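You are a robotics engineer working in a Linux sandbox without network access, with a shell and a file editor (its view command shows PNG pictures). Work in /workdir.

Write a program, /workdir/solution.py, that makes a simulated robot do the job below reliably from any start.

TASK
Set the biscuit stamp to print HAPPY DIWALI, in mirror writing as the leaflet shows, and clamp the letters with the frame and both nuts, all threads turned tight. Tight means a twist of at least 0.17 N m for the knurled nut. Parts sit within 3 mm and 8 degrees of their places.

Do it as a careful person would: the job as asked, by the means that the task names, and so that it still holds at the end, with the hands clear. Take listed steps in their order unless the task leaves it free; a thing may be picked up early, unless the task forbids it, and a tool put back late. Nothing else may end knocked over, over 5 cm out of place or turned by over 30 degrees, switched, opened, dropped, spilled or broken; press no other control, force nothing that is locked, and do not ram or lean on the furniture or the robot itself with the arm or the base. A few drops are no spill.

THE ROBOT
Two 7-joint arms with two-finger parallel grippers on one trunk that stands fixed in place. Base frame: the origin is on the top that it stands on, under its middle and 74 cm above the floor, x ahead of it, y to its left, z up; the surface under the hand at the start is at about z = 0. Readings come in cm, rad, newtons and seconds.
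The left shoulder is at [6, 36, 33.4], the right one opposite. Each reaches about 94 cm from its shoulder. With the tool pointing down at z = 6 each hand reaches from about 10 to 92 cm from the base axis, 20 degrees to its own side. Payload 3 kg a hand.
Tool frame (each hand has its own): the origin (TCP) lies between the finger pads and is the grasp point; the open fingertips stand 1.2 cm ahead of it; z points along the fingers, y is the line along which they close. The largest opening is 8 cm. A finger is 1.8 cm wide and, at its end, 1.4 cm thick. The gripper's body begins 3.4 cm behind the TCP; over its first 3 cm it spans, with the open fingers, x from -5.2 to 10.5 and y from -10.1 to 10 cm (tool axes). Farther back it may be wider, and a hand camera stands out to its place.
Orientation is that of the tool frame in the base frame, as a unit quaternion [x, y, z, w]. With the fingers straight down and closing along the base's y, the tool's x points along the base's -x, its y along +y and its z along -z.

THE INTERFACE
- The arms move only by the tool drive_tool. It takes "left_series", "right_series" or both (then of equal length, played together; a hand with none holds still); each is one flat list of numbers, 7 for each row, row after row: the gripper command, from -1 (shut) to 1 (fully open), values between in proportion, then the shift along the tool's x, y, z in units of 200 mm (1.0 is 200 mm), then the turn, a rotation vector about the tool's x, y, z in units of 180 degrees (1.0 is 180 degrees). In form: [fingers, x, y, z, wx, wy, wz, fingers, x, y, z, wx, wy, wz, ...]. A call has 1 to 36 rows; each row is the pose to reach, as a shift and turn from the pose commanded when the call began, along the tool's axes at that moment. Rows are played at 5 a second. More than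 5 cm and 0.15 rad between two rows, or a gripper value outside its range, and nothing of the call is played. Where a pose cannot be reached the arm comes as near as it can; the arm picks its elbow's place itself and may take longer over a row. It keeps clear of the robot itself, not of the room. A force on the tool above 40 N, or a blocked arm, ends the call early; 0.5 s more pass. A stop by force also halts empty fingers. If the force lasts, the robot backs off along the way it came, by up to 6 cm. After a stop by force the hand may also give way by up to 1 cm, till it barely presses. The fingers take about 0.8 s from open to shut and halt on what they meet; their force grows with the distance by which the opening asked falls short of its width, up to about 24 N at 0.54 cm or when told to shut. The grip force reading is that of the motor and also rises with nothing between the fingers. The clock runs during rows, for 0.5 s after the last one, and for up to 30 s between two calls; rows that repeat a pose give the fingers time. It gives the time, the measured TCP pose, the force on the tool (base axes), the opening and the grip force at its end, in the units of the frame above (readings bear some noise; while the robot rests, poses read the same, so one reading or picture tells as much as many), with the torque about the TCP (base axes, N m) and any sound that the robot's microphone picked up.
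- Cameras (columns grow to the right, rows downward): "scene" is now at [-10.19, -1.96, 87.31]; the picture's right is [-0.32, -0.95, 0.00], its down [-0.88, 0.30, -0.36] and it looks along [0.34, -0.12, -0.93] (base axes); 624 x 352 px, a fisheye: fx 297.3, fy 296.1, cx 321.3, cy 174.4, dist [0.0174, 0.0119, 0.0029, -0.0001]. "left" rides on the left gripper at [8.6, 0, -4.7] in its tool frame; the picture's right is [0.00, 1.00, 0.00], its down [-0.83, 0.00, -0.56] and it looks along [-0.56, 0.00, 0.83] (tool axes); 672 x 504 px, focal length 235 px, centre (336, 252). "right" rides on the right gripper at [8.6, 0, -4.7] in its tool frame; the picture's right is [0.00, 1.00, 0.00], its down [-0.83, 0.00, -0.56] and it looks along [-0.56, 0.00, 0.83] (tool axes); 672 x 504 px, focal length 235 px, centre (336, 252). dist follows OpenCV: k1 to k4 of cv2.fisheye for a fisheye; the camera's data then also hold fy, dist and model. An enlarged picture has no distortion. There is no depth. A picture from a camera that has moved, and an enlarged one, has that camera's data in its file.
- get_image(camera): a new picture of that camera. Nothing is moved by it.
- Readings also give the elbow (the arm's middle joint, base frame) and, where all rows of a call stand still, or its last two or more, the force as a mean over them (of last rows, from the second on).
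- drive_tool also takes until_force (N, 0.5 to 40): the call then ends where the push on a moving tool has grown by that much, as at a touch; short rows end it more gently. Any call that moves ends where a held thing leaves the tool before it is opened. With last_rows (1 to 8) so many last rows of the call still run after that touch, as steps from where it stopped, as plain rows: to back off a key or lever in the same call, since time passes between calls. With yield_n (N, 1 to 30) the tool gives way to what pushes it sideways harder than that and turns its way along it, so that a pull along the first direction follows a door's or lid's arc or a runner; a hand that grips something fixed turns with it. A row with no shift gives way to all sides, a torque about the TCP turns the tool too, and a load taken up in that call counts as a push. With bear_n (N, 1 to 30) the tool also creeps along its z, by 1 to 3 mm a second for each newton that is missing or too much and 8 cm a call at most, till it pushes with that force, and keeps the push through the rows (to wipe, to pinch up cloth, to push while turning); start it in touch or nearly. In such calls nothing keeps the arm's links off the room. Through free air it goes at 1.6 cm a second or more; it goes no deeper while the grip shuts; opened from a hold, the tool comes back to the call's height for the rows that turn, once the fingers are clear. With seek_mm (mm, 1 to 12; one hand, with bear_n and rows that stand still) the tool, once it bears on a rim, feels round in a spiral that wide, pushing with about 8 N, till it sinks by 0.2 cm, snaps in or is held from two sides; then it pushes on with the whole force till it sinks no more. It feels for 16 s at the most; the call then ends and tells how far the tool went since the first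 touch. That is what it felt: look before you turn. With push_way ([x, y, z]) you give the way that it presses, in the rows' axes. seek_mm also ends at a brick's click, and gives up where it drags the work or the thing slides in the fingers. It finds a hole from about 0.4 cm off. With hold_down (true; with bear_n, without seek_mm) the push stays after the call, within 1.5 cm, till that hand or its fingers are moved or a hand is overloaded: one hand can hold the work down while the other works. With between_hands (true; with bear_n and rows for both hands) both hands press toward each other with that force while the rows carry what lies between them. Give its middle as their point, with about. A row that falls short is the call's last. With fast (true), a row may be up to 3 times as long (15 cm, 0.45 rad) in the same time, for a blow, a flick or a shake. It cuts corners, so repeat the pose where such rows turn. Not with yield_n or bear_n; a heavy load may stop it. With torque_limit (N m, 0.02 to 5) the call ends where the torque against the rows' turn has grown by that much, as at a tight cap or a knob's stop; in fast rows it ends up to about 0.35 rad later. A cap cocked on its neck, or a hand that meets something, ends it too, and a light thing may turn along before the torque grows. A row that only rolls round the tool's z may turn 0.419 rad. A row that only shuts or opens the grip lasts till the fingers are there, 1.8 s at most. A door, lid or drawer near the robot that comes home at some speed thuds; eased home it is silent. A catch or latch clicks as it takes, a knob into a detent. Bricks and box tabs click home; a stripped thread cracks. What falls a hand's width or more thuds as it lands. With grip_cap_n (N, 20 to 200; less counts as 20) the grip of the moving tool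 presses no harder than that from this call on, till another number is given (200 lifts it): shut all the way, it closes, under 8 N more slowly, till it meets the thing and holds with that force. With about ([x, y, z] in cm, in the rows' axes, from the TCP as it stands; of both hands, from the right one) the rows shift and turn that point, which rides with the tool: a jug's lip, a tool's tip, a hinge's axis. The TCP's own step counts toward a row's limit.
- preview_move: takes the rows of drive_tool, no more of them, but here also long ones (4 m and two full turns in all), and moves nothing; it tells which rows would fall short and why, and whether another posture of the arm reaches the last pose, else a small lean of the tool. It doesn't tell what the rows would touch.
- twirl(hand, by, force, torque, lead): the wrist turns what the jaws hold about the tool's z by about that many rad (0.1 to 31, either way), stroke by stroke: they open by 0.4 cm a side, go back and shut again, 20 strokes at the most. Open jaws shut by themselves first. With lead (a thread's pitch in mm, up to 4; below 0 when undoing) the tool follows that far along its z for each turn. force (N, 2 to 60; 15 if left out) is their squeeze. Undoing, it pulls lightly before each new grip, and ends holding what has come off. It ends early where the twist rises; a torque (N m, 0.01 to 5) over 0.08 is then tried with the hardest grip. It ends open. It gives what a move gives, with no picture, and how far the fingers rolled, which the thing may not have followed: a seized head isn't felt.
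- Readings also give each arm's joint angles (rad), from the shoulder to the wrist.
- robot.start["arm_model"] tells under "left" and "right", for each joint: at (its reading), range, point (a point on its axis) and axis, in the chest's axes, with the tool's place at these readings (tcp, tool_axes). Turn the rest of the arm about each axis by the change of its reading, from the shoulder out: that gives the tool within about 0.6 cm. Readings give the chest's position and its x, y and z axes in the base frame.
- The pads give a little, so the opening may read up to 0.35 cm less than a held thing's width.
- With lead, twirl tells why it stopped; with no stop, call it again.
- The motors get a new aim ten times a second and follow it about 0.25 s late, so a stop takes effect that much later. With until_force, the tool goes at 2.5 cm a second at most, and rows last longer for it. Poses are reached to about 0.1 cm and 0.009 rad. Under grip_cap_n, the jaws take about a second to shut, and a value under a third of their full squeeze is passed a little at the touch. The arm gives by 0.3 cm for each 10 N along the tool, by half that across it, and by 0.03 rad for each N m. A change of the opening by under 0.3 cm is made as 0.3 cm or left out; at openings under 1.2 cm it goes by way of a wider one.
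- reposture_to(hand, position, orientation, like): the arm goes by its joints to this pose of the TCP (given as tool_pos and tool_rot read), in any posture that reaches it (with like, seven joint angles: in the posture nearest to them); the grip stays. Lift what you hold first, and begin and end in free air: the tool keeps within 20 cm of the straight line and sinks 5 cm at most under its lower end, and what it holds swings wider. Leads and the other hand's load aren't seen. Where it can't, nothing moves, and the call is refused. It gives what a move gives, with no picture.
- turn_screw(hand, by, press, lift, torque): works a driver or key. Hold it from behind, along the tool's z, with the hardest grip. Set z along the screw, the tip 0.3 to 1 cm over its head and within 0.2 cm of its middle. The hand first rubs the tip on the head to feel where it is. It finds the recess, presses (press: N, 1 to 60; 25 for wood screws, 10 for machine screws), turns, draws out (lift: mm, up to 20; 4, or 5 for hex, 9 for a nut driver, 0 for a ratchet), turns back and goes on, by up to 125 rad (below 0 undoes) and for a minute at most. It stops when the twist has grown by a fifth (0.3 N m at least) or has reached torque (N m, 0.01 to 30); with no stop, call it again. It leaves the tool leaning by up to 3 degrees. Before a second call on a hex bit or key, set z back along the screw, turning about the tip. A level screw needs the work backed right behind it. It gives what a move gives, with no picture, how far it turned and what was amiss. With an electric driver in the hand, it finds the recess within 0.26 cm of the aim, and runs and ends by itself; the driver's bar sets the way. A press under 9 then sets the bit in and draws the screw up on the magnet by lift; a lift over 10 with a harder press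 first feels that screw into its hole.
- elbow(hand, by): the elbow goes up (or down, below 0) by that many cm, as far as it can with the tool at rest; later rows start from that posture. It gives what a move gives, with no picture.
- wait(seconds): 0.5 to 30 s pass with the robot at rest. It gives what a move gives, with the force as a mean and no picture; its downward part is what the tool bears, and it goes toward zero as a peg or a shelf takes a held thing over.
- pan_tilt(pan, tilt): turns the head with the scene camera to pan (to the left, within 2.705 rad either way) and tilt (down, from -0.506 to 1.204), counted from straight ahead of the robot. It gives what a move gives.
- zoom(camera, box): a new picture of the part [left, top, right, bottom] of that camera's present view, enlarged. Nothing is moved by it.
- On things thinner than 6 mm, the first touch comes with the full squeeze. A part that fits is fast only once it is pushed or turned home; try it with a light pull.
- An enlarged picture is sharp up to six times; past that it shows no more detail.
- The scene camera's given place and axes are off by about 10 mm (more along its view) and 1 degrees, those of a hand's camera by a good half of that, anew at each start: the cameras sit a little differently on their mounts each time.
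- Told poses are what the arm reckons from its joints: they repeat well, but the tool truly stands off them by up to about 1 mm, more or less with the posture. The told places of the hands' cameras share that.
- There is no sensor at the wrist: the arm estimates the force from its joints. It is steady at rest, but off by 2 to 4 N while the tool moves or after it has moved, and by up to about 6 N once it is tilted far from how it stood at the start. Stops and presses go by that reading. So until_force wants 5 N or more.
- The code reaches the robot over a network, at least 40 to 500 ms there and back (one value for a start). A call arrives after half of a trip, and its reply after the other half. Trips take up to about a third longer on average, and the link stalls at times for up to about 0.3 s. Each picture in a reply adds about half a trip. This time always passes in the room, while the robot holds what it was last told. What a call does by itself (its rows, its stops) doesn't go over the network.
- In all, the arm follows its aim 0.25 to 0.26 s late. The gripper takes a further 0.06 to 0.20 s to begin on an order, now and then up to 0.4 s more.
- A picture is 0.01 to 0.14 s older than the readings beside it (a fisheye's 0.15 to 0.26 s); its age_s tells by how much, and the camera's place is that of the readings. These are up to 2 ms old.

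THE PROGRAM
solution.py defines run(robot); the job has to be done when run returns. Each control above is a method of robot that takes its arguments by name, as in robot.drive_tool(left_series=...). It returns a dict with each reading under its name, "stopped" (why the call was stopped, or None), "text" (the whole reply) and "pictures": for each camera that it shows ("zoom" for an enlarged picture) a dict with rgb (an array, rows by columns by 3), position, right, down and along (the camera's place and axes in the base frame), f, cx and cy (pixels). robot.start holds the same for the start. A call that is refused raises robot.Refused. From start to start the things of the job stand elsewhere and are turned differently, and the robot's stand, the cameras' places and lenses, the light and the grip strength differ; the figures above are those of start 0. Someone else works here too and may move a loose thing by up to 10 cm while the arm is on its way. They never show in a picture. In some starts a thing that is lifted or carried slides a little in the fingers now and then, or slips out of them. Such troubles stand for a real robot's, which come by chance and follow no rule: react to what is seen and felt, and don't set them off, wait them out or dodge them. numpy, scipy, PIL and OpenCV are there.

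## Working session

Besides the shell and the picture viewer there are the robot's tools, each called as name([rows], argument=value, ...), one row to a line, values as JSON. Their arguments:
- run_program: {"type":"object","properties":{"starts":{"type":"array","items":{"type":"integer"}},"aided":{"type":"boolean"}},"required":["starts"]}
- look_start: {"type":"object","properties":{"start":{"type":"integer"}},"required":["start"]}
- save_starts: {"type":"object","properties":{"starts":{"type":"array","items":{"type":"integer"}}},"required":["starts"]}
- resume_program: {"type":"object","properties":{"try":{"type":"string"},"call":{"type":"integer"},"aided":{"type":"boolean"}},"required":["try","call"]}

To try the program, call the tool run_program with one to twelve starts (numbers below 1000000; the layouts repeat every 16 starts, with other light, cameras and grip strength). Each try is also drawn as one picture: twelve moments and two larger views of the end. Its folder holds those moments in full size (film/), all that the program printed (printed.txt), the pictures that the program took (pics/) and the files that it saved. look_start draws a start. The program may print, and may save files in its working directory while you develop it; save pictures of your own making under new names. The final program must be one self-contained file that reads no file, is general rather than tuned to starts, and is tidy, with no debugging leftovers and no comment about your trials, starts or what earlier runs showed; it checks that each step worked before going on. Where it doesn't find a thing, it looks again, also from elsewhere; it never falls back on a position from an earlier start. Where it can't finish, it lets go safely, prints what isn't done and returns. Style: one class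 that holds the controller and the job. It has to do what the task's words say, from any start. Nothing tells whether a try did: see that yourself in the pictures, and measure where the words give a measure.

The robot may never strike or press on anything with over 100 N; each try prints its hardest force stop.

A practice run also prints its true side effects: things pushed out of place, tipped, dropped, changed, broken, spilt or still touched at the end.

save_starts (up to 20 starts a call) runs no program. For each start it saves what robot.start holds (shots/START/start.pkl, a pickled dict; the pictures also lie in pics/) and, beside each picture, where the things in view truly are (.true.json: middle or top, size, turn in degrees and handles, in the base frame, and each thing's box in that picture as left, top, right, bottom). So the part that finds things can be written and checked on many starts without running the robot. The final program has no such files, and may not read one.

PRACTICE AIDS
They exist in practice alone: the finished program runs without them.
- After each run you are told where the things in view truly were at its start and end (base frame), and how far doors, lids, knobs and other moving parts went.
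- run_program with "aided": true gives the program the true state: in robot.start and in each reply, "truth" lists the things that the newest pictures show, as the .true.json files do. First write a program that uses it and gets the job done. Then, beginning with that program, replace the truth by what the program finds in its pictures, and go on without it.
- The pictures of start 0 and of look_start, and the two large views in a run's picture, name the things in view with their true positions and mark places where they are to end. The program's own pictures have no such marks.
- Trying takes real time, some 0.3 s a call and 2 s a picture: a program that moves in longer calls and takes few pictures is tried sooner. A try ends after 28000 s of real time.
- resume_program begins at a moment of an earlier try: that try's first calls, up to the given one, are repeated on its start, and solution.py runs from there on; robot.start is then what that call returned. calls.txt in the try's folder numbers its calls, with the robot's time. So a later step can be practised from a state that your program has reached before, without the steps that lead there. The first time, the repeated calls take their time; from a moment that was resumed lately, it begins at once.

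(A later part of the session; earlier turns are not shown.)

```bash
cd /workdir; cat dev/src/c_parts.py dev/src/e_motion.py
```

```text
# ---------------------------------------------------------------- the things of the job

BLOCK_TOP = 2.4
POCKET_FLOOR = 1.8
STUD_TIP = 3.7
STUD_SPACING = 14.4
NUT_START = 3.4
NUT_HOME = 2.8
TILE_TOP = 2.4
TRAY_FLOOR = 0.4

# Where each part belongs in the block's frame, in the leaflet's order. A part's origin is the
# middle of its underside. A nut's stroke runs between the yaws that keep the fingers off the tiles.
TILE_SEATS = [Record(kind="tile", letter=letter,
                     place=level(((len(word) - 1) / 2 - k) * 1.76, row, POCKET_FLOOR))
              for word, row in (("HAPPY", 2.2), ("DIWALI", -2.2)) for k, letter in enumerate(word)]
FRAME_SEAT = Record(kind="frame", letter=None, place=level(0, 0, BLOCK_TOP))
NUT_SEATS = [Record(kind="nut", letter=None, place=level(side * STUD_SPACING / 2, 0, NUT_START),
                    stroke=np.array(yaws) * DEG) for side, yaws in ((1, (46, -20)), (-1, (200, 134)))]

# How far above its seat a part begins to be guided, and the shifts to try when it catches there.
ENTRY = {"tile": BLOCK_TOP - POCKET_FLOOR, "frame": 1.5, "nut": STUD_TIP - NUT_START}
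SEARCH_OFFSETS = [[(0, 0), (0.09, 0), (-0.09, 0)],
                  [(0, 0.08), (0, -0.08), (0.18, 0), (-0.18, 0)],
                  [(0.1, 0.1), (-0.1, 0.1), (-0.1, -0.1), (0.1, -0.1), (0.28, 0), (-0.28, 0)]]
RELEASE = 0.7
TIGHT = 0.2

# The mirrored letters, as the middle lines of their strokes.
STROKES = {
    "A": [[(-.49, -.6), (0, .6), (.49, -.6)], [(-.33, -.21), (.33, -.21)]],
    "D": [[(.4, -.6), (.4, .6), (-.08, .6), (-.45, .3), (-.45, -.3), (-.08, -.6), (.4, -.6)]],
    "E": [[(-.42, .6), (.39, .6), (.39, -.6), (-.42, -.6)], [(.39, 0), (-.3, 0)]],
    "H": [[(-.41, -.6), (-.41, .6)], [(.41, -.6), (.41, .6)], [(-.41, 0), (.41, 0)]],
    "I": [[(0, -.6), (0, .6)]],
    "L": [[(.39, .6), (.39, -.6), (-.42, -.6)]],
    "P": [[(.4, -.6), (.4, .6), (-.14, .6), (-.43, .42), (-.43, .1), (-.14, -.08), (.4, -.08)]],
    "T": [[(-.48, .6), (.48, .6)], [(0, .6), (0, -.6)]],
    "W": [[(-.54, .6), (-.29, -.6), (0, .25), (.29, -.6), (.54, .6)]],
    "Y": [[(-.47, .6), (0, 0), (.47, .6)], [(0, 0), (0, -.6)]]}


def stroke(start, end):
    heading = np.arctan2(end[1] - start[1], end[0] - start[0])
    angles = heading + np.pi * np.r_[1.5:2.6:1 / 3, 0.5:1.6:1 / 3]
    ring = 0.125 * np.c_[np.cos(angles), np.sin(angles)]
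    return prism(ring + np.repeat([end, start], 4, 0), 2.13, 2.43)


def outline_model(parts, colour, step, facing=False):
    """Points along the edges of the parts; the colour channel is higher inside than outside."""
    points, along = [], []
    for low, high in parts:
        for a, b in zip(np.r_[low, high, low],
                        np.r_[np.roll(low, 1, 0), np.roll(high, 1, 0), high]):
            length = np.linalg.norm(b - a)
            count = max(round(length / step), int(length > 0.05))
            points += [a + (b - a) * (k + 0.5) / count for k in range(count)]
            along += [(b - a) / max(length, 0.05)] * count
    return Record(parts=parts, colour=colour, facing=facing, points=np.array(points),
                  along=np.array(along))


def tray_walls(half_x):
    return ([slab(half_x, 0.2, 0, 1.4, y=side * 11.3) for side in (1, -1)]
            + [slab(0.2, 11.5, 0, 1.4, x=side * (half_x - 0.2)) for side in (1, -1)]
            + [slab(half_x, 11.5, -1, TRAY_FLOOR)])


SOLIDS = {
    "tile": [slab(0.75, 1.2, 0.05, 0.58), slab(0.75, 0.95, 0.58, 2.1), slab(0.55, 0.72, 2.1, TILE_TOP)],
    "nut": [disc(1.25, 0, 1.05)],
    "frame": [slab(6.2, 1.14, 0, 0.4), slab(1.55, 0.44, 0.4, 1.4)] + [
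        part for side in (1, -1) for part in (slab(6.2, 0.47, 0, 0.4, y=side * 3.73),
                                              slab(0.425, 4.2, 0, 0.4, x=side * 5.775),
                                              slab(1.3, 1.5, 0, 0.4, x=side * 7.3))]}
OUTSIDES = {
    "tile": with_radius(np.vstack([skin(part, 1.0) for part in SOLIDS["tile"][:2]]), 0.0),
    "nut": with_radius(disc(1.25, 0, 1.05, sides=10).reshape(-1, 3), 0.0),
    "frame": with_radius(np.vstack([skin(part, 2.0)[::2] for part in SOLIDS["frame"]]), 0.0)}
BLOCK_SOLIDS = [slab(8.8, 4.6, 0, BLOCK_TOP)] + [
    slab(0.3, 0.3, BLOCK_TOP, STUD_TIP, x=seat.place[0, 3]) for seat in NUT_SEATS]
RAILS = [slab(0.45, 4.7, 0, 1.6, x=side * 3.05, y=5.65) for side in (1, -1)]
TRAYS = [Record(half=(half_x, 11.5), solids=tray_walls(half_x) + extras,
                outline=outline_model([slab(half_x - 0.1, 11.4, 1.3, 1.4)], "red", 0.4))
         for half_x, extras in ((9.25, []), (10.75, RAILS))]
LEAF = slab(21, 0.3, 0, 28.2)
LEAVES = [pose((0, side * 9.65, 0), (side * 20 * DEG, 0, 0)) for side in (1, -1)]
LEAFLET_PARTS = [carry(leaf, LEAF) for leaf in LEAVES]

RAIL_OUTLINE = outline_model(RAILS, "any", 0.4)
LEAFLET_OUTLINE = outline_model([carry(LEAVES[1], slab(21, 0.02, 0, 28.2))], "red", 1.0)
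BLOCK_OUTLINE = outline_model(BLOCK_SOLIDS[:1], "yellow", 0.25)
ROUGH_BLOCK_OUTLINE = outline_model(BLOCK_SOLIDS[:1], "wood", 0.5)
POCKET_OUTLINE = outline_model([slab(0.805, 1.24, BLOCK_TOP, BLOCK_TOP, *seat.place[:2, 3])
                                for seat in TILE_SEATS], "dark", 0.4, facing=True)
OUTLINES = {"tile": [outline_model(SOLIDS["tile"][:2], "any", 0.15)],
            "nut": [outline_model([disc(1.2, 0, 1.02)], "brass", 0.3),
                    outline_model([disc(0.33, 1.02, 1.02, sides=12)], "dark", 0.3)],
            "frame": [outline_model(SOLIDS["frame"], "teal", 0.3)]}
LETTERS = {letter: outline_model([stroke(a, b) for line in lines for a, b in zip(line, line[1:])],
                                 "red", 0.12) for letter, lines in STROKES.items()}

# The turns in which a part can come to rest, each with the degrees of yaw that look different.
RESTS = {"tile": [((0, 0, 0), 180), ((0, 90 * DEG, 0), 360), ((99 * DEG, 0, 0), 360),
                  ((np.pi, 0, 0), 180)],
         "nut": [((0, 0, 0), 10), ((90 * DEG, 0, 0), 360)]}


def outlines_of(thing):
    return OUTLINES[thing.kind] + ([LETTERS[thing.letter]] if thing.letter else [])


def corners_of(kind, place):
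    return carry(place, np.vstack([part.reshape(-1, 3) for part in SOLIDS[kind]]))


def lowest(kind, place):
    return corners_of(kind, place)[:, 2].min()


def middle_of(thing):
    corners = corners_of(thing.kind, thing.place)
    return (corners.min(0) + corners.max(0)) / 2


def boxes_of(kind, place):
    if kind == "nut":
        return np.vstack([boxes(place @ level(0, 0, 0, k * np.pi / 4), [slab(1.2, 0.5, 0, 1.05)])
                          for k in range(4)])
    return boxes(place, SOLIDS[kind])


def name_of(thing):
    return f"{thing.letter or ''} {thing.kind}".strip()


def pinch(yaw, pitch, height):
    """A tool over the origin with the lowest edge of its fingertips at that height."""
    lift = FINGER_HALF_WIDTH * abs(np.sin(pitch)) + 0.5 * np.cos(pitch)
    return raised(fingers_down(yaw, pitch), height + lift) @ pose((0, 0, 0.5 - FINGERTIP))


def grips_on(thing, square):
    """Ways to take a part: square to it, as its seat needs, or any that will move it."""
    pitches = (0, 10, -10, 20, -20, 30, -30, 40)
    if tilt_of(thing.place) < 30 * DEG:
        stand = thing.place
        yaws, heights = {"tile": ((0, 180) if square else range(0, 360, 15), (0.85, 1.15, 1.5)),
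                         "nut": (range(0, 360, 15), (0.2, 0.55)),
                         "frame": ((90, 270) if square else (0, 90, 180, 270), (0.6,))}[thing.kind]
        ways = [(yaw, pitch, 0, abs(pitch) / 20 + (thing.kind == "tile" and yaw % 90 > 0))
                for yaw, pitch in product(yaws, pitches)]
    elif square:
        return
    else:
        # A fallen part is best taken aslant from its top end, so that it can be stood up.
        heading = thing.place[:2, 2 if abs(thing.place[2, 2]) < 0.8 else 0]
        stand = level(*middle_of(thing)[:2], lowest(thing.kind, thing.place),
                      np.arctan2(heading[1], heading[0]))
        shift, heights = 0.5 * (thing.kind == "tile"), (0.2, 0.6)
        ways = [(180, 40, shift, 0), (0, -30, shift, 0)] + [
            (yaw, pitch, 0, 8 + abs(pitch) / 20) for yaw, pitch in product(range(0, 360, 30), pitches)]
    corners = corners_of(thing.kind, inverse(stand) @ thing.place)
    for (yaw, pitch, shift, cost), height, play in product(ways, heights, (1.0, 0.55)):
        tool = level(shift, 0) @ pinch(yaw * DEG, pitch * DEG, height)
        width = 2 * abs(corners[corners[:, 2] > height] @ tool[:3, 1]).max()
        place = thing.place
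        if thing.kind == "nut" and stand is place:
            place = place @ level(0, 0, 0, yaw * DEG)
        yield Record(thing=thing, tool=stand @ tool, held=inverse(stand @ tool) @ place, width=width,
                     opening=width + play, cost=cost + 1.5 * (height - heights[0] + 1 - play))


def seatings(seat):
    """The poses, in the block's frame, in which a part may go to its seat."""
    turns = [0, np.pi] if seat.letter in (None, "H", "I") else [0]
    start = seat.stroke[0] if seat.kind == "nut" else 0
    return [seat.place @ level(0, 0, 0, start + turn) for turn in turns]


# ---------------------------------------------------------------- the robot at work

class Stamper:
    """The controller and the job. A step that goes wrong raises RuntimeError."""

    def __init__(self, robot):
        self.robot = robot
        self.readings = robot.start
        self.arms = []
        for name in HANDS:
            model = robot.start["arm_model"][name]
            arm = Record(name=name, limits=np.array(model["range"]), load=None, opening=8.0,
                         shoulder=np.add(model["point"][1], robot.start["chest position"]),
                         signs=np.resize([np.sign(model["axis"][0][2]), 1], 7), parked=False)
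            arm.aim = self.tool(arm)
            self.arms.append(arm)
        self.mounts = {name: np.eye(4) for name in (*HANDS, "scene")}
        self.tints = {}
        self.calibrated = self.inspected = False
        self.block = self.leaflet = None
        self.trays, self.things, self.seated, self.tight = [], [], [], []
        self.walls = np.array([[0, -52], [68, 52]], float)
        self.cloth = np.zeros((0, 16))
        self.bare, self.unseen, self.lost_at = None, [], None

    # ------------------------------------------------------------ readings

    def read(self, arm, what):
        return np.array(self.readings[f"{arm.name}_{what}"], float)

    def tool(self, arm):
        return pose(self.read(arm, "tool_pos"),
                    Rotation.from_quat(self.read(arm, "tool_rot")).as_rotvec())

    def joints(self, arm):
        return self.read(arm, "joint angles")

    def width(self, arm):
        return float(self.read(arm, "gripper_width"))

    def other(self, arm):
        return self.arms[arm is self.arms[0]]

    # ------------------------------------------------------------ short moves

    def drive(self, arm, rows, **options):
        """Plays (opening, pose) rows and tells whether the call was stopped."""
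        series = []
        for opening, goal in rows:
            series += [opening / 4 - 1, *(inverse(arm.aim) @ goal)[:3, 3] / 20,
                       *turn_between(arm.aim, goal) / np.pi]
        self.readings = self.robot.drive_tool(
            **{f"{arm.name}_series": [float(value) for value in series]}, **options)
        arm.opening, arm.aim = rows[-1]
        arm.parked = False
        stopped = self.readings["stopped"]
        distance, angle = apart(arm.aim, self.tool(arm))
        if stopped or distance > 0.6 or angle > 0.05:
            arm.aim = self.tool(arm)
            if not stopped:
                raise RuntimeError(f"the {arm.name} hand fell short of its aim")
        self.check_load(arm)
        return bool(stopped)

    def check_load(self, arm):
        if arm.load and self.width(arm) < 0.3:
            name, arm.load, self.lost_at = name_of(arm.load), None, self.tool(arm)[:3, 3]
            raise RuntimeError(f"the {name} slipped out of the {arm.name} hand")

    def line(self, arm, goal, opening, step):
        distance, angle = apart(arm.aim, goal)
        count = int(min(max(distance / step, angle / 0.1), 32)) + 1
        shift, turn = goal[:3, 3] - arm.aim[:3, 3], turn_between(arm.aim, goal)
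        opening = arm.opening if opening is None else opening
        return [(opening, pose(shift * k / count) @ arm.aim @ pose(turn=turn * k / count))
                for k in range(1, count + 1)]

    def move(self, arm, goal, opening=None, step=1.5, rest=1):
        rows = self.line(arm, goal, opening, step)
        if self.drive(arm, rows + rows[-1:] * rest):
            raise RuntimeError(f"the {arm.name} hand was stopped: {self.readings['stopped']}")

    def feel(self, arm, goal, step=0.45, force=7.0, near=0.15):
        """Goes toward the goal and tells whether it met something before it was near. The force
        reading is rough while the arm moves, so a touch counts only once it repeats."""
        left = np.inf
        while self.drive(arm, self.line(arm, goal, None, step), until_force=force):
            before, left = left, apart(self.tool(arm), goal)[0]
            note("stop", left, self.read(arm, "force"), self.readings["stopped"][:60])
            if left < near or left > before - 0.1:
                return left >= near
        return False

    def set_fingers(self, arm, opening):
        self.drive(arm, [(opening, arm.aim)])

    def true_up(self, arm, goal):
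        """The aim that brings the tool to the goal, given how it now misses its aim."""
        miss = arm.aim[:3, 3] - self.tool(arm)[:3, 3]
        return pose(miss) @ goal @ pose(turn=turn_between(self.tool(arm), arm.aim))

    # ------------------------------------------------------------ obstacles

    def body_balls(self, arm, joints=None):
        frames = link_frames(arm, self.joints(arm) if joints is None else joints)
        return np.vstack([*arm_balls(arm, frames), *riding(frames[-1], rough_hand_balls(arm.opening))])

    def tall_obstacles(self):
        (_, right), (front, left) = self.walls
        found = [boxes(np.eye(4), [slab(50, 150, 0, 150, x=front + 50),
                                   slab(150, 50, 0, 150, y=right - 50),
                                   slab(150, 50, 0, 150, y=left + 50), slab(150, 150, -50, 0)]),
                 boxes(np.eye(4), MAST, 1), boxes(np.eye(4), MAST_FOOT, 4.5), self.cloth]
        if self.leaflet is not None:
            found += [boxes(self.leaflet @ leaf, [LEAF]) for leaf in LEAVES]
        return np.vstack(found)

    def low_obstacles(self, without=()):
        found = [boxes(level(*arm.shoulder[:2]), parts, rounding) for arm in self.arms
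                 for parts, rounding in ((ARM_POST, 7), (ARM_FOOT, 2))]
        found += [boxes(tray.place, tray.solids) for tray in self.trays]
        if self.block is not None:
            found.append(boxes(self.block, BLOCK_SOLIDS))
        for thing in self.things:
            if not among(thing, without):
                found.append(boxes_of(thing.kind, thing.place))
        found += [boxes_of(seat.kind, self.block @ seat.place) for seat in self.seated]
        return np.vstack(found)

    def obstacles(self, without=()):
        return np.vstack([self.tall_obstacles(), self.low_obstacles(without)])

    def room_for_hand(self, tools, opening, obstacles):
        balls = hand_balls(opening)
        return gap(np.array([carry_balls(tool, balls) for tool in tools]), obstacles, 1.5)

    def room_for_arm(self, arm, joints, obstacles, beside, opening=None):
        """Room around the links in each posture; with an opening, around the hand as well."""
        frames = link_frames(arm, joints)
        hand = rough_hand_balls(opening or 3.0)
        if arm.load and opening is not None:
            hand = np.vstack([hand, carry_balls(arm.load.held, OUTSIDES[arm.load.kind])])
        hand = riding(frames[-1], hand)
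        links = arm_balls(arm, frames, range(1, 6))
        whole = np.concatenate([links, hand], 1)
        room = np.minimum(gap(links if opening is None else whole, obstacles),
                          gap(whole, ball_boxes(beside)))
        outer = np.concatenate([arm_balls(arm, frames, (4, 5)), hand], 1)[:, :, None]
        inner = arm_balls(arm, frames, (0, 1))[:, None]
        own = np.linalg.norm(outer[..., :3] - inner[..., :3], axis=3) - outer[..., 3] - inner[..., 3]
        return np.minimum(room, own.min((1, 2)))

    # ------------------------------------------------------------ long moves

    def posture(self, arm, stops, obstacles, beside=None):
        """The best postures in which the tool can go through these poses, or None."""
        if beside is None:
            beside = self.body_balls(self.other(arm), self.other(arm).rest)
        chain, cost = [], 0.03 * max(-stops[0][1, 3] * np.sign(arm.shoulder[1]), 0)
        for stop in stops:
            joints = solve_arm(arm, stop)
            if not len(joints):
                return None
            if not chain:
                chain.append(joints[np.argsort(awkwardness(arm, joints))[:160:2]])
                cost += 0.08 * abs(chain[0] - self.joints(arm)).sum(1)
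            else:
                roll = turn_between(tool_of(arm, chain[-1][0]), stop)[2] * arm.signs[6]
                steps = abs(chain[-1][:, None] + np.eye(7)[6] * roll - joints) * (0.3, 1, 0.3, 1, 1, 1, 2)
                chain.append(joints[steps.sum(2).argmin(1)])
                cost += np.where(steps.max(2).min(1) < 0.45, 0, np.inf)
            room = self.room_for_arm(arm, chain[-1], obstacles, beside)
            cost += np.where(room > 1.0, awkwardness(arm, chain[-1]) + 0.3 * (3 - room),
                             np.inf) / len(stops)
            if not np.isfinite(cost).any():
                return None
        return Record(arm=arm, stops=stops, joints=np.array(chain)[:, cost.argmin()], cost=cost.min())

    def route(self, arm, goal, refused):
        """Postures to pass on the way to the goal, each leg a straight line of the joints."""
        obstacles, beside = self.obstacles(), self.body_balls(self.other(arm))
        opening = self.width(arm)

        def free(one, two):
            share = np.linspace(0, 1, 8 + int(abs(two - one).max() * 14))[:, None]
            joints = one + share * (two - one)
            room = self.room_for_arm(arm, joints, obstacles, beside, opening)
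            path = link_frames(arm, joints)[-1][1]
            needed = np.minimum(np.minimum(room[0] + 8 * share, room[-1] + 8 * (1 - share)) - 0.2, 1.8)
            return ((room >= needed[:, 0]).all() and (tuple(one.round(1)), tuple(two)) not in refused
                    and np.linalg.norm(path - path[0] - share * (path[-1] - path[0]), axis=1).max() < 17
                    and path[:, 2].min() > min(path[0, 2], path[-1, 2]) - 4)

        nodes = [self.joints(arm), goal]
        if free(*nodes):
            return [goal]
        for end, shift in product(nodes[:2], ((0, 0, 5), (0, 0, 14), (-6, 0, 10), (8, 0, 8))):
            joints = solve_arm(arm, pose(shift) @ tool_of(arm, end))
            if len(joints):
                nodes.append(joints[abs(joints - end).sum(1).argmin()])
        for x, y, yaw in product((30, 40), (8, 28), (60, 180, 300)):
            via = level(x, y * np.sign(arm.shoulder[1]), 24) @ fingers_down(yaw * DEG)
            found = self.posture(arm, [via], obstacles, beside)
            nodes += [found.joints[0]] if found else []
        nodes = nodes[:2] + [node for node in nodes[2:] + [arm.rest]
                             if self.room_for_arm(arm, node, obstacles, beside, opening)[0] > 1]
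        fringe, reached = [(0.0, 0.0, [0])], set()
        while fringe:
            fringe.sort(key=lambda entry: -entry[0])
            _, cost, path = fringe.pop()
            if path[-1] in reached or len(path) > 1 and not free(nodes[path[-2]], nodes[path[-1]]):
                continue
            if path[-1] == 1:
                return [nodes[k] for k in path[1:]]
            reached.add(path[-1])
            for k in set(range(len(nodes))) - reached:
                far = cost + 1 + abs(nodes[k] - nodes[path[-1]]).max()
                fringe.append((far + abs(nodes[k] - goal).max(), far, path + [k]))
        raise RuntimeError(f"no free way for the {arm.name} arm")

    def swing(self, arm, goal):
        refused = set()
        while len(refused) < 6:
            for joints in self.route(arm, goal, refused):
                tool = tool_of(arm, joints)
                try:
                    self.readings = self.robot.reposture_to(
                        hand=arm.name, position=tool[:3, 3].tolist(), like=joints.tolist(),
                        orientation=Rotation.from_matrix(tool[:3, :3]).as_quat().tolist())
                except self.robot.Refused:
                    refused.add((tuple(self.joints(arm).round(1)), tuple(joints)))
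                    break
                arm.aim, arm.parked = self.tool(arm) if self.readings["stopped"] else tool, False
                self.check_load(arm)
                if self.readings["stopped"]:
                    raise RuntimeError(f"the {arm.name} arm was stopped: {self.readings['stopped']}")
            else:
                return
        raise RuntimeError(f"the {arm.name} arm can't get there")

    def park(self, arm):
        if not arm.parked:
            self.swing(arm, arm.rest)
            arm.parked = True

    def travel(self, plan):
        """Brings the planned arm to its first stop, with the other arm out of the way."""
        self.park(self.other(plan.arm))
        self.swing(plan.arm, plan.joints[0])

    def rise(self):
        """Takes both hands straight up and back, before anything is known of the table."""
        for arm in self.arms:
            rest = level(40, arm.shoulder[1], 38) @ fingers_down(np.pi)
            joints = solve_arm(arm, rest)
            arm.rest = joints[awkwardness(arm, joints).argmin()]
            self.move(arm, raised(arm.aim, max(38 - arm.aim[2, 3], 0)), step=4, rest=0)
            self.move(arm, level(40, *arm.aim[1:3, 3]) @ pose(turn=turn_between(np.eye(4), arm.aim)),
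                      step=4, rest=0)
        for arm in self.arms:
            self.park(arm)
```

```bash
cd /workdir; cat dev/src/g_job.py
```

```text
    # ------------------------------------------------------------ taking and putting down

    def plan_seating(self, arm, seat, held, width, obstacles):
        plans = []
        for place in seatings(seat):
            goal = self.block @ place @ inverse(held)
            way = [goal, raised(goal, 1.5)]
            stops = [raised(goal, 6.5), goal]
            if seat.kind == "nut":
                stops.append(self.turned(goal, seat, seat.stroke[1] - seat.stroke[0]))
                way.append(stops[-1])
            if self.room_for_hand(way, width + RELEASE, obstacles).min() > 0.03:
                plan = self.posture(arm, stops, obstacles)
                if plan:
                    plan.place = place
                    plan.cost += 8 * max(0.1 - self.room_for_hand(way, width, obstacles).min(), 0)
                    plans.append(plan)
        return cheapest(plans)

    def plan_pick(self, things, seat):
        """The best way to take one of these things; with a seat, to take it straight there."""
        best, onward = None, {}
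        around = {id(thing): self.obstacles([thing]) for thing in things}
        grips = [grip for thing in things for grip in grips_on(thing, seat is not None)]
        for grip in grips:
            above = raised(grip.tool, 2.5)
            grip.stops = [above @ pose((0, 0, -3.5)), above, grip.tool]
            grip.at_hand = [arm for arm in self.arms if grip.thing.close and np.less(
                apart(arm.aim, grip.stops[0]), (3, 0.3)).all()]
            grip.cost -= len(grip.at_hand)
        for grip in sorted(grips, key=lambda grip: grip.cost):
            if best and grip.cost > best.cost - 1.2:
                break
            obstacles = around[id(grip.thing)]
            room = self.room_for_hand([grip.tool, raised(grip.tool, 0.6), raised(grip.tool, 1.5),
                                       *grip.stops[:2]], grip.opening, obstacles)
            cost = grip.cost + 4 * max(0.6 - room[1:].min(), 0)
            if room.min() < 0.1 or best and cost > best.cost - 1.2:
                continue
            for arm in grip.at_hand or self.arms:
                plan = self.posture(arm, grip.stops, obstacles)
                if plan and seat:
                    key = (arm.name, id(grip.thing), *grip.held.round(2).ravel())
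                    if key not in onward:
                        onward[key] = self.plan_seating(arm, seat, grip.held, grip.width, obstacles)
                    if not onward[key]:
                        continue
                    plan.cost += onward[key].cost
                if plan:
                    plan.cost, plan.grip, plan.direct = plan.cost + cost, grip, seat is not None
                    best = cheapest([best, plan])
        return best

    def take(self, plan):
        arm, grip = plan.arm, plan.grip
        self.move(arm, grip.stops[1] if apart(arm.aim, grip.stops[0])[0] < 0.6 else grip.stops[0],
                  grip.opening, rest=0)
        if self.feel(arm, grip.stops[1]) or self.feel(arm, self.true_up(arm, grip.tool), 0.35):
            note("touch", self, arm, grip.tool)
            if apart(self.tool(arm), grip.tool)[0] > 0.3:
                raise RuntimeError(f"the fingers met something at the {name_of(grip.thing)}")
        self.set_fingers(arm, 0.0)
        note("grip", self, arm, grip)
        if not grip.width - (0.25 if plan.direct else 1.0) < self.width(arm) < grip.width + 0.25:
            self.set_fingers(arm, grip.opening)
            raise RuntimeError(f"the fingers didn't close well on the {name_of(grip.thing)}")
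        miss = (inverse(grip.tool) @ self.tool(arm))[:3, 3] * (1, 0, 1)
        arm.load = Record(kind=grip.thing.kind, letter=grip.thing.letter, held=pose(-miss) @ grip.held)
        self.things = [thing for thing in self.things if thing is not grip.thing]
        rows = self.line(arm, grip.stops[1], None, 0.8)
        if self.drive(arm, rows + [(0.0, grip.stops[1] @ pose((0, 0, -k))) for k in (1.2, 2.4, 3.5)]):
            raise RuntimeError(f"the {name_of(grip.thing)} is caught on something")

    def release(self, arm, opening):
        arm.load = None
        self.set_fingers(arm, opening)
        self.move(arm, raised(arm.aim, 2.0), step=0.7, rest=0)
        self.move(arm, raised(arm.aim, 3.5))

    def put_down(self, arm):
        """Sets the load on a free spot of the table, as near to upright as the wrist allows."""
        load = arm.load
        centre = corners_of(load.kind, np.eye(4)).mean(0) * (0, 0, 0.7)

        def unrest(pitch):
            place = fingers_down(0, pitch) @ load.held
            return carry(place, centre)[2] - lowest(load.kind, place) + 0.6 * tilt_of(place)

        pitch = min(np.arange(-30, 41, 2) * DEG, key=unrest)
        obstacles, low, tall = self.obstacles(), self.low_obstacles(), self.tall_obstacles()
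        spots = np.array([(x, y, 6, 0) for x, y in product(range(14, 62, 2), range(-40, 41, 2))])
        free = (np.minimum(gap(spots[:, None] - (0, 0, 5, 0), low, 10),
                           10 if load.kind == "frame" else 5.5)
                + 0.5 * np.minimum(gap(spots[:, None] + (0, 0, 6, 0), tall, 12), 11)
                - 0.02 * np.linalg.norm(spots[:, :2] - arm.aim[:2, 3], axis=1)
                - 0.04 * np.linalg.norm(spots[:, :2] - (28, 0), axis=1))
        for x, y in spots[np.argsort(-free)[:60:3], :2]:
            plans = []
            for yaw in range(0, 360, 30):
                tool = fingers_down(yaw * DEG, pitch)
                goal = level(x, y, -lowest(load.kind, tool @ load.held)) @ tool
                balls = carry_balls(goal @ load.held, OUTSIDES[load.kind])
                if self.room_for_hand([goal], 4, obstacles)[0] > 0 and gap(balls, low) > 0.8:
                    plans.append(self.posture(arm, [raised(goal, 6), goal], obstacles))
            plan = cheapest(plans)
            if plan and plan.cost < 3:
                break
        if not plan:
            raise RuntimeError(f"no room to put the {name_of(load)} down")
        self.travel(plan)
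        goal = plan.stops[1]
        self.move(arm, raised(goal, 2.0), rest=0)
        self.feel(arm, raised(goal, -0.5), 0.2, 6)
        place = self.tool(arm) @ load.held
        self.release(arm, self.width(arm) + 1.6)
        self.things.append(Record(kind=load.kind, letter=load.letter, place=place, close=False))
        self.look_around(arm, np.array([x, y, 1.0]), 8)

    def drag_out(self, thing):
        """Slides a part that is hemmed in toward free room, with the shut fingers on its top."""
        obstacles, middle = self.obstacles([thing]), middle_of(thing)
        top = corners_of(thing.kind, thing.place)[:, 2].max()
        balls = carry_balls(raised(thing.place, 0.3), OUTSIDES[thing.kind])
        rim = balls[balls[:, 2] > middle[2]]
        ways = [np.array([np.cos(angle), np.sin(angle), 0, 0]) for angle in np.arange(16) * np.pi / 8]
        way = max(ways, key=lambda way: sum(gap(rim * (1, 1, 0, 1) + (0, 0, top - 0.15, 0) + way * far,
                                                obstacles, far) / far for far in (0.7, 1.5, 3.5)))[:3]
        plans = []
        for arm, yaw in product(self.arms, range(0, 360, 30)):
            touch = level(*middle[:2] + 0.6 * way[:2]) @ pinch(yaw * DEG, 0, top)
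            stops = [raised(touch, 5), touch, pose(3.8 * way) @ touch]
            room = self.room_for_hand(stops, 0, obstacles).min()
            plans.append(self.posture(arm, stops, obstacles) if room > 0 else None)
            if plans[-1]:
                plans[-1].cost -= 4 * min(room, 0.5)
        plan = cheapest(plans)
        if not plan:
            raise RuntimeError(f"the {name_of(thing)} is out of reach")
        arm = plan.arm
        self.travel(plan)
        if not thing.close:
            self.move(arm, plan.stops[0], 5.0)
            return self.look_around(arm, middle, 8)
        self.move(arm, raised(plan.stops[1], 1.2), 0.0, rest=4)
        if self.feel(arm, raised(plan.stops[1], -0.5), 0.15, 6):
            self.move(arm, raised(arm.aim, -0.15))
            self.feel(arm, pose(3.8 * way) @ arm.aim, 0.3, 15)
        self.release(arm, 0.0)
        self.move(arm, arm.aim, 5.0)
        self.look_around(arm, middle + 2 * way, 8)

    def candidates(self, seat):
        """Loose things that suit the seat, or else tiles whose letter can't be read as they lie."""
        def suiting(letter):
            return [thing for thing in self.things if (thing.kind, thing.letter) == (seat.kind, letter)]

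        def known():
            return suiting(seat.letter) or suiting(None)

        if not known():
            self.survey()
        if not known():
            self.search(known)
        if not known():
            raise RuntimeError(f"no {name_of(seat)} is to be found")
        return known()

    def fetch(self, seat):
        """Gets a part for the seat into a hand, moving it first if need be; gives the arm."""
        for _ in range(12):
            things = self.candidates(seat)
            plan = (things[0].letter == seat.letter and self.plan_pick(things, seat)
                    or self.plan_pick(things, None))
            note("plan", self, plan)
            if not plan:
                self.drag_out(max(things, key=lambda thing: thing.close))
            elif not plan.grip.at_hand:
                self.travel(plan)
                self.move(plan.arm, plan.stops[0], max(plan.grip.opening, 3.0))
                self.look_around(plan.arm, middle_of(plan.grip.thing), 10 if seat.kind == "frame" else 8)
            else:
                self.take(plan)
                if plan.direct:
                    return plan.arm
                self.put_down(plan.arm)
        raise RuntimeError(f"the {name_of(seat)} can't be got hold of")

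    # ------------------------------------------------------------ the job

    def turned(self, tool, seat, angle):
        stud = level(*carry(self.block, seat.place[:3, 3]))
        return stud @ level(0, 0, 0, angle) @ inverse(stud) @ tool

    def insert(self, arm, seat):
        """Lowers the load into its seat, feeling for the way in; tells whether it went home."""
        load, entry = arm.load, ENTRY[seat.kind]
        plan = self.plan_seating(arm, seat, load.held, self.width(arm), self.obstacles())
        if not plan:
            return False
        self.travel(plan)
        for offsets in SEARCH_OFFSETS:
            self.move(arm, raised(self.block @ plan.place @ inverse(load.held), 4.9 - seat.place[2, 3]),
                      rest=2)
            self.measure_load(arm)
            self.locate_block(arm, carry(self.block, seat.place[:3, 3] * (0.6, 0.4, 1)))
            goal = self.block @ plan.place @ inverse(load.held)
            if self.room_for_hand([goal], self.width(arm) + RELEASE, self.obstacles())[0] < -0.15:
                return False
            for offset in offsets:
                shifted = pose(self.block[:3, :2] @ offset) @ goal
                over = max(self.tool(arm)[2, 3] - goal[2, 3], entry + 0.3)
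                self.move(arm, raised(shifted, over))
                if over < entry + 0.6 or not self.feel(arm, raised(shifted, entry + 0.3), 0.3, 6):
                    self.move(arm, self.true_up(arm, raised(shifted, entry + 0.3)))
                    self.feel(arm, raised(arm.aim, -entry - 0.6), 0.12, 6, 0.45)
                height = self.tool(arm)[2, 3] - goal[2, 3]
                note("insert", self, arm, offset, height, shifted)
                if height < min(entry / 2, 0.3):
                    return True
                self.move(arm, raised(arm.aim, 0.3), rest=0)
        return False

    def fill(self, seat):
        """Brings the right part to a seat and checks that it is there."""
        arm = self.fetch(seat)
        if not self.insert(arm, seat):
            raise RuntimeError(f"the {name_of(seat)} didn't go into its place")
        if seat.kind == "nut":
            self.move(arm, self.turned(arm.aim, seat, seat.stroke[1] - seat.stroke[0]))
        self.seated.append(seat)
        self.release(arm, self.width(arm) + RELEASE)
        self.lost_at, self.inspected = None, False
        if not self.in_place(self.locate_block(arm, carry(self.block, seat.place[:3, 3])), seat):
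            raise RuntimeError(f"the {name_of(seat)} doesn't show in its place")

    def inspect(self):
        """Looks at the stamp from above. A part that shows from no side counts as missing."""
        middle, missing = carry(self.block, (0, 0, BLOCK_TOP)), self.seated
        for yaws in ((150, 180, 210), (60, 90, 120), (240, 270, 300)):
            arm = missing and self.vantage(self.arms, middle, yaws, 17)
            if arm:
                view = self.locate_block(arm, middle)
                missing = [seat for seat in missing if not self.in_place(view, seat)]
        if missing is self.seated and missing:
            raise RuntimeError("the stamp can't be looked at")
        self.seated = [seat for seat in self.seated if not among(seat, missing)]
        self.inspected = True

    def nut_tool(self, seat, yaw, pitch=0.0):
        return self.block @ level(*seat.place[:2, 3]) @ pinch(yaw, pitch, NUT_HOME + 0.27)

    def plan_tightening(self, seat, far):
        """Postures for the hand that turns a nut and for the one that steadies the other nut."""
        obstacles, plans = self.obstacles(), []
        cage = self.nut_tool(far, np.arctan2(0, far.place[0, 3]), -20 * DEG)
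        sweep = [self.nut_tool(seat, yaw) for yaw in np.linspace(*seat.stroke, 3)]
        for arm, order in product(self.arms, (1, -1)):
            jobs = [(arm, [raised(sweep[0], 6)] + sweep), (self.other(arm), [raised(cage, 6), cage])]
            first, second = jobs[::order]
            first = self.posture(*first, obstacles)
            second = first and self.posture(*second, obstacles, self.body_balls(first.arm, first.joints))
            if second:
                turn, hold = [first, second][::order]
                plans.append(Record(turn=turn, hold=hold, cost=turn.cost + hold.cost))
        return cheapest(plans)

    def straddle(self, arm, seat, yaw, pitch, opening):
        """Lowers the open fingers around a nut on its stud."""
        self.move(arm, arm.aim, opening)
        view = self.locate_block(arm, carry(self.block, seat.place[:3, 3] * (0.8, 1, 1)))
        if not self.in_place(view, seat):
            raise RuntimeError("the nut doesn't show on its stud")
        goal = self.nut_tool(seat, yaw, pitch)
        self.move(arm, raised(goal, 2.2))
        if self.feel(arm, self.true_up(arm, goal), 0.25) and apart(self.tool(arm), goal)[0] > 0.2:
            raise RuntimeError("the fingers met something at the nut")

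    def tighten(self, seat):
        """Turns a nut down in strokes. The other hand keeps the block from turning along, and
        the push that it takes for this measures the twist."""
        far = NUT_SEATS[seat is NUT_SEATS[0]]
        plan = self.plan_tightening(seat, far)
        if not plan:
            raise RuntimeError("the hands can't both get at the nuts")
        arm, holder = plan.turn.arm, plan.hold.arm
        self.travel(plan.hold)
        self.straddle(holder, far, np.arctan2(0, far.place[0, 3]), -20 * DEG, 2.9)
        self.swing(arm, plan.turn.joints[0])
        self.straddle(arm, seat, seat.stroke[0], 0.0, 3.05)
        sweep = [arm.aim @ level(0, 0, 0, angle) for angle in np.linspace(0, np.ptp(seat.stroke), 5)]
        across, firm = self.block[:3, 1], 0
        for count in range(45):
            slack = self.read(holder, "force")
            if self.drive(arm, [(0.0, tool) for tool in sweep + sweep[-1:]]):
                raise RuntimeError("the turning hand was stopped")
            twist = abs((self.read(holder, "force") - slack) @ across) * STUD_SPACING / 100
            gripped = self.width(arm) > 2.1
            note("stroke", self, arm, count, twist, slack)
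            if self.drive(arm, [(3.05, tool) for tool in sweep[::-1]]) or not gripped:
                raise RuntimeError("the turning hand has lost the nut")
            firm = firm + 1 if twist > TIGHT else 0
            if firm == 2:
                break
        self.release(arm, 3.05)
        offset = self.seen_offset(self.locate_block(arm, carry(self.block, seat.place[:3, 3])), seat)
        self.release(holder, 3.3)
        if firm < 2 or offset is None or offset > NUT_HOME - NUT_START + 0.2:
            raise RuntimeError("the nut didn't come down tight")
        self.tight.append(seat)
        self.inspected = False

    def prepare(self):
        self.robot.pan_tilt(pan=0.0, tilt=1.0)
        view = self.survey()
        block_seen = self.block
        for arm in self.arms:
            self.calibrate(arm)
        self.calibrate_head(view, block_seen)
        self.things = []
        self.survey()
        self.calibrated = True

    def clear_hands(self):
        """Lifts both hands, sets down what they hold and takes them out of the way."""
        for arm in self.arms:
            if arm.aim[2, 3] < 12:
                if not arm.load and self.width(arm) > 0.3:
                    self.set_fingers(arm, max(arm.opening, self.width(arm) + RELEASE * (arm.opening == 0)))
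                self.move(arm, raised(arm.aim, 6), step=1.0)
        for arm in self.arms:
            if arm.load:
                self.put_down(arm)
        for arm in self.arms:
            self.park(arm)

    def steps_left(self):
        """What is still to do, in the leaflet's order, as (description, action)."""
        def placing(seats):
            return [(f"placing the {name_of(seat)}", partial(self.fill, seat))
                    for seat in seats if not among(seat, self.seated)]

        check = [] if self.inspected else [("checking the stamp", self.inspect)]
        tightening = [("tightening a nut", partial(self.tighten, seat))
                      for seat in NUT_SEATS[::-1] if not among(seat, self.tight)]
        return ([] if self.calibrated else [("finding the parts", self.prepare)]) + (
            placing(TILE_SEATS) + (check + placing([FRAME_SEAT])) * len(placing([FRAME_SEAT]))
            + placing(NUT_SEATS) + (tightening or check))

    def recover(self):
        self.clear_hands()
        if self.calibrated:
            self.survey()
            if not self.inspected:
                self.inspect()

    def attempt(self, name, action):
        note("step", self, name)
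        try:
            action()
            return True
        except (RuntimeError, self.robot.Refused) as trouble:
            print(f"While {name}: {trouble}.")
            return False

    def work(self):
        self.attempt("raising the hands", self.rise)
        setbacks = 0
        while self.steps_left() and setbacks < 6:
            if setbacks:
                self.attempt("sorting things out", self.recover)
            done = all(self.attempt(*step) for step in self.steps_left()[:1])
            setbacks = 0 if done else setbacks + 1
        any(self.attempt("taking the hands away", self.clear_hands) for _ in range(3))
        left = [name for name, _ in self.steps_left()]
        print("Not done: " + ", ".join(left) + "." if left else "The stamp is set and clamped.")


def run(robot):
    Stamper(robot).work()
```

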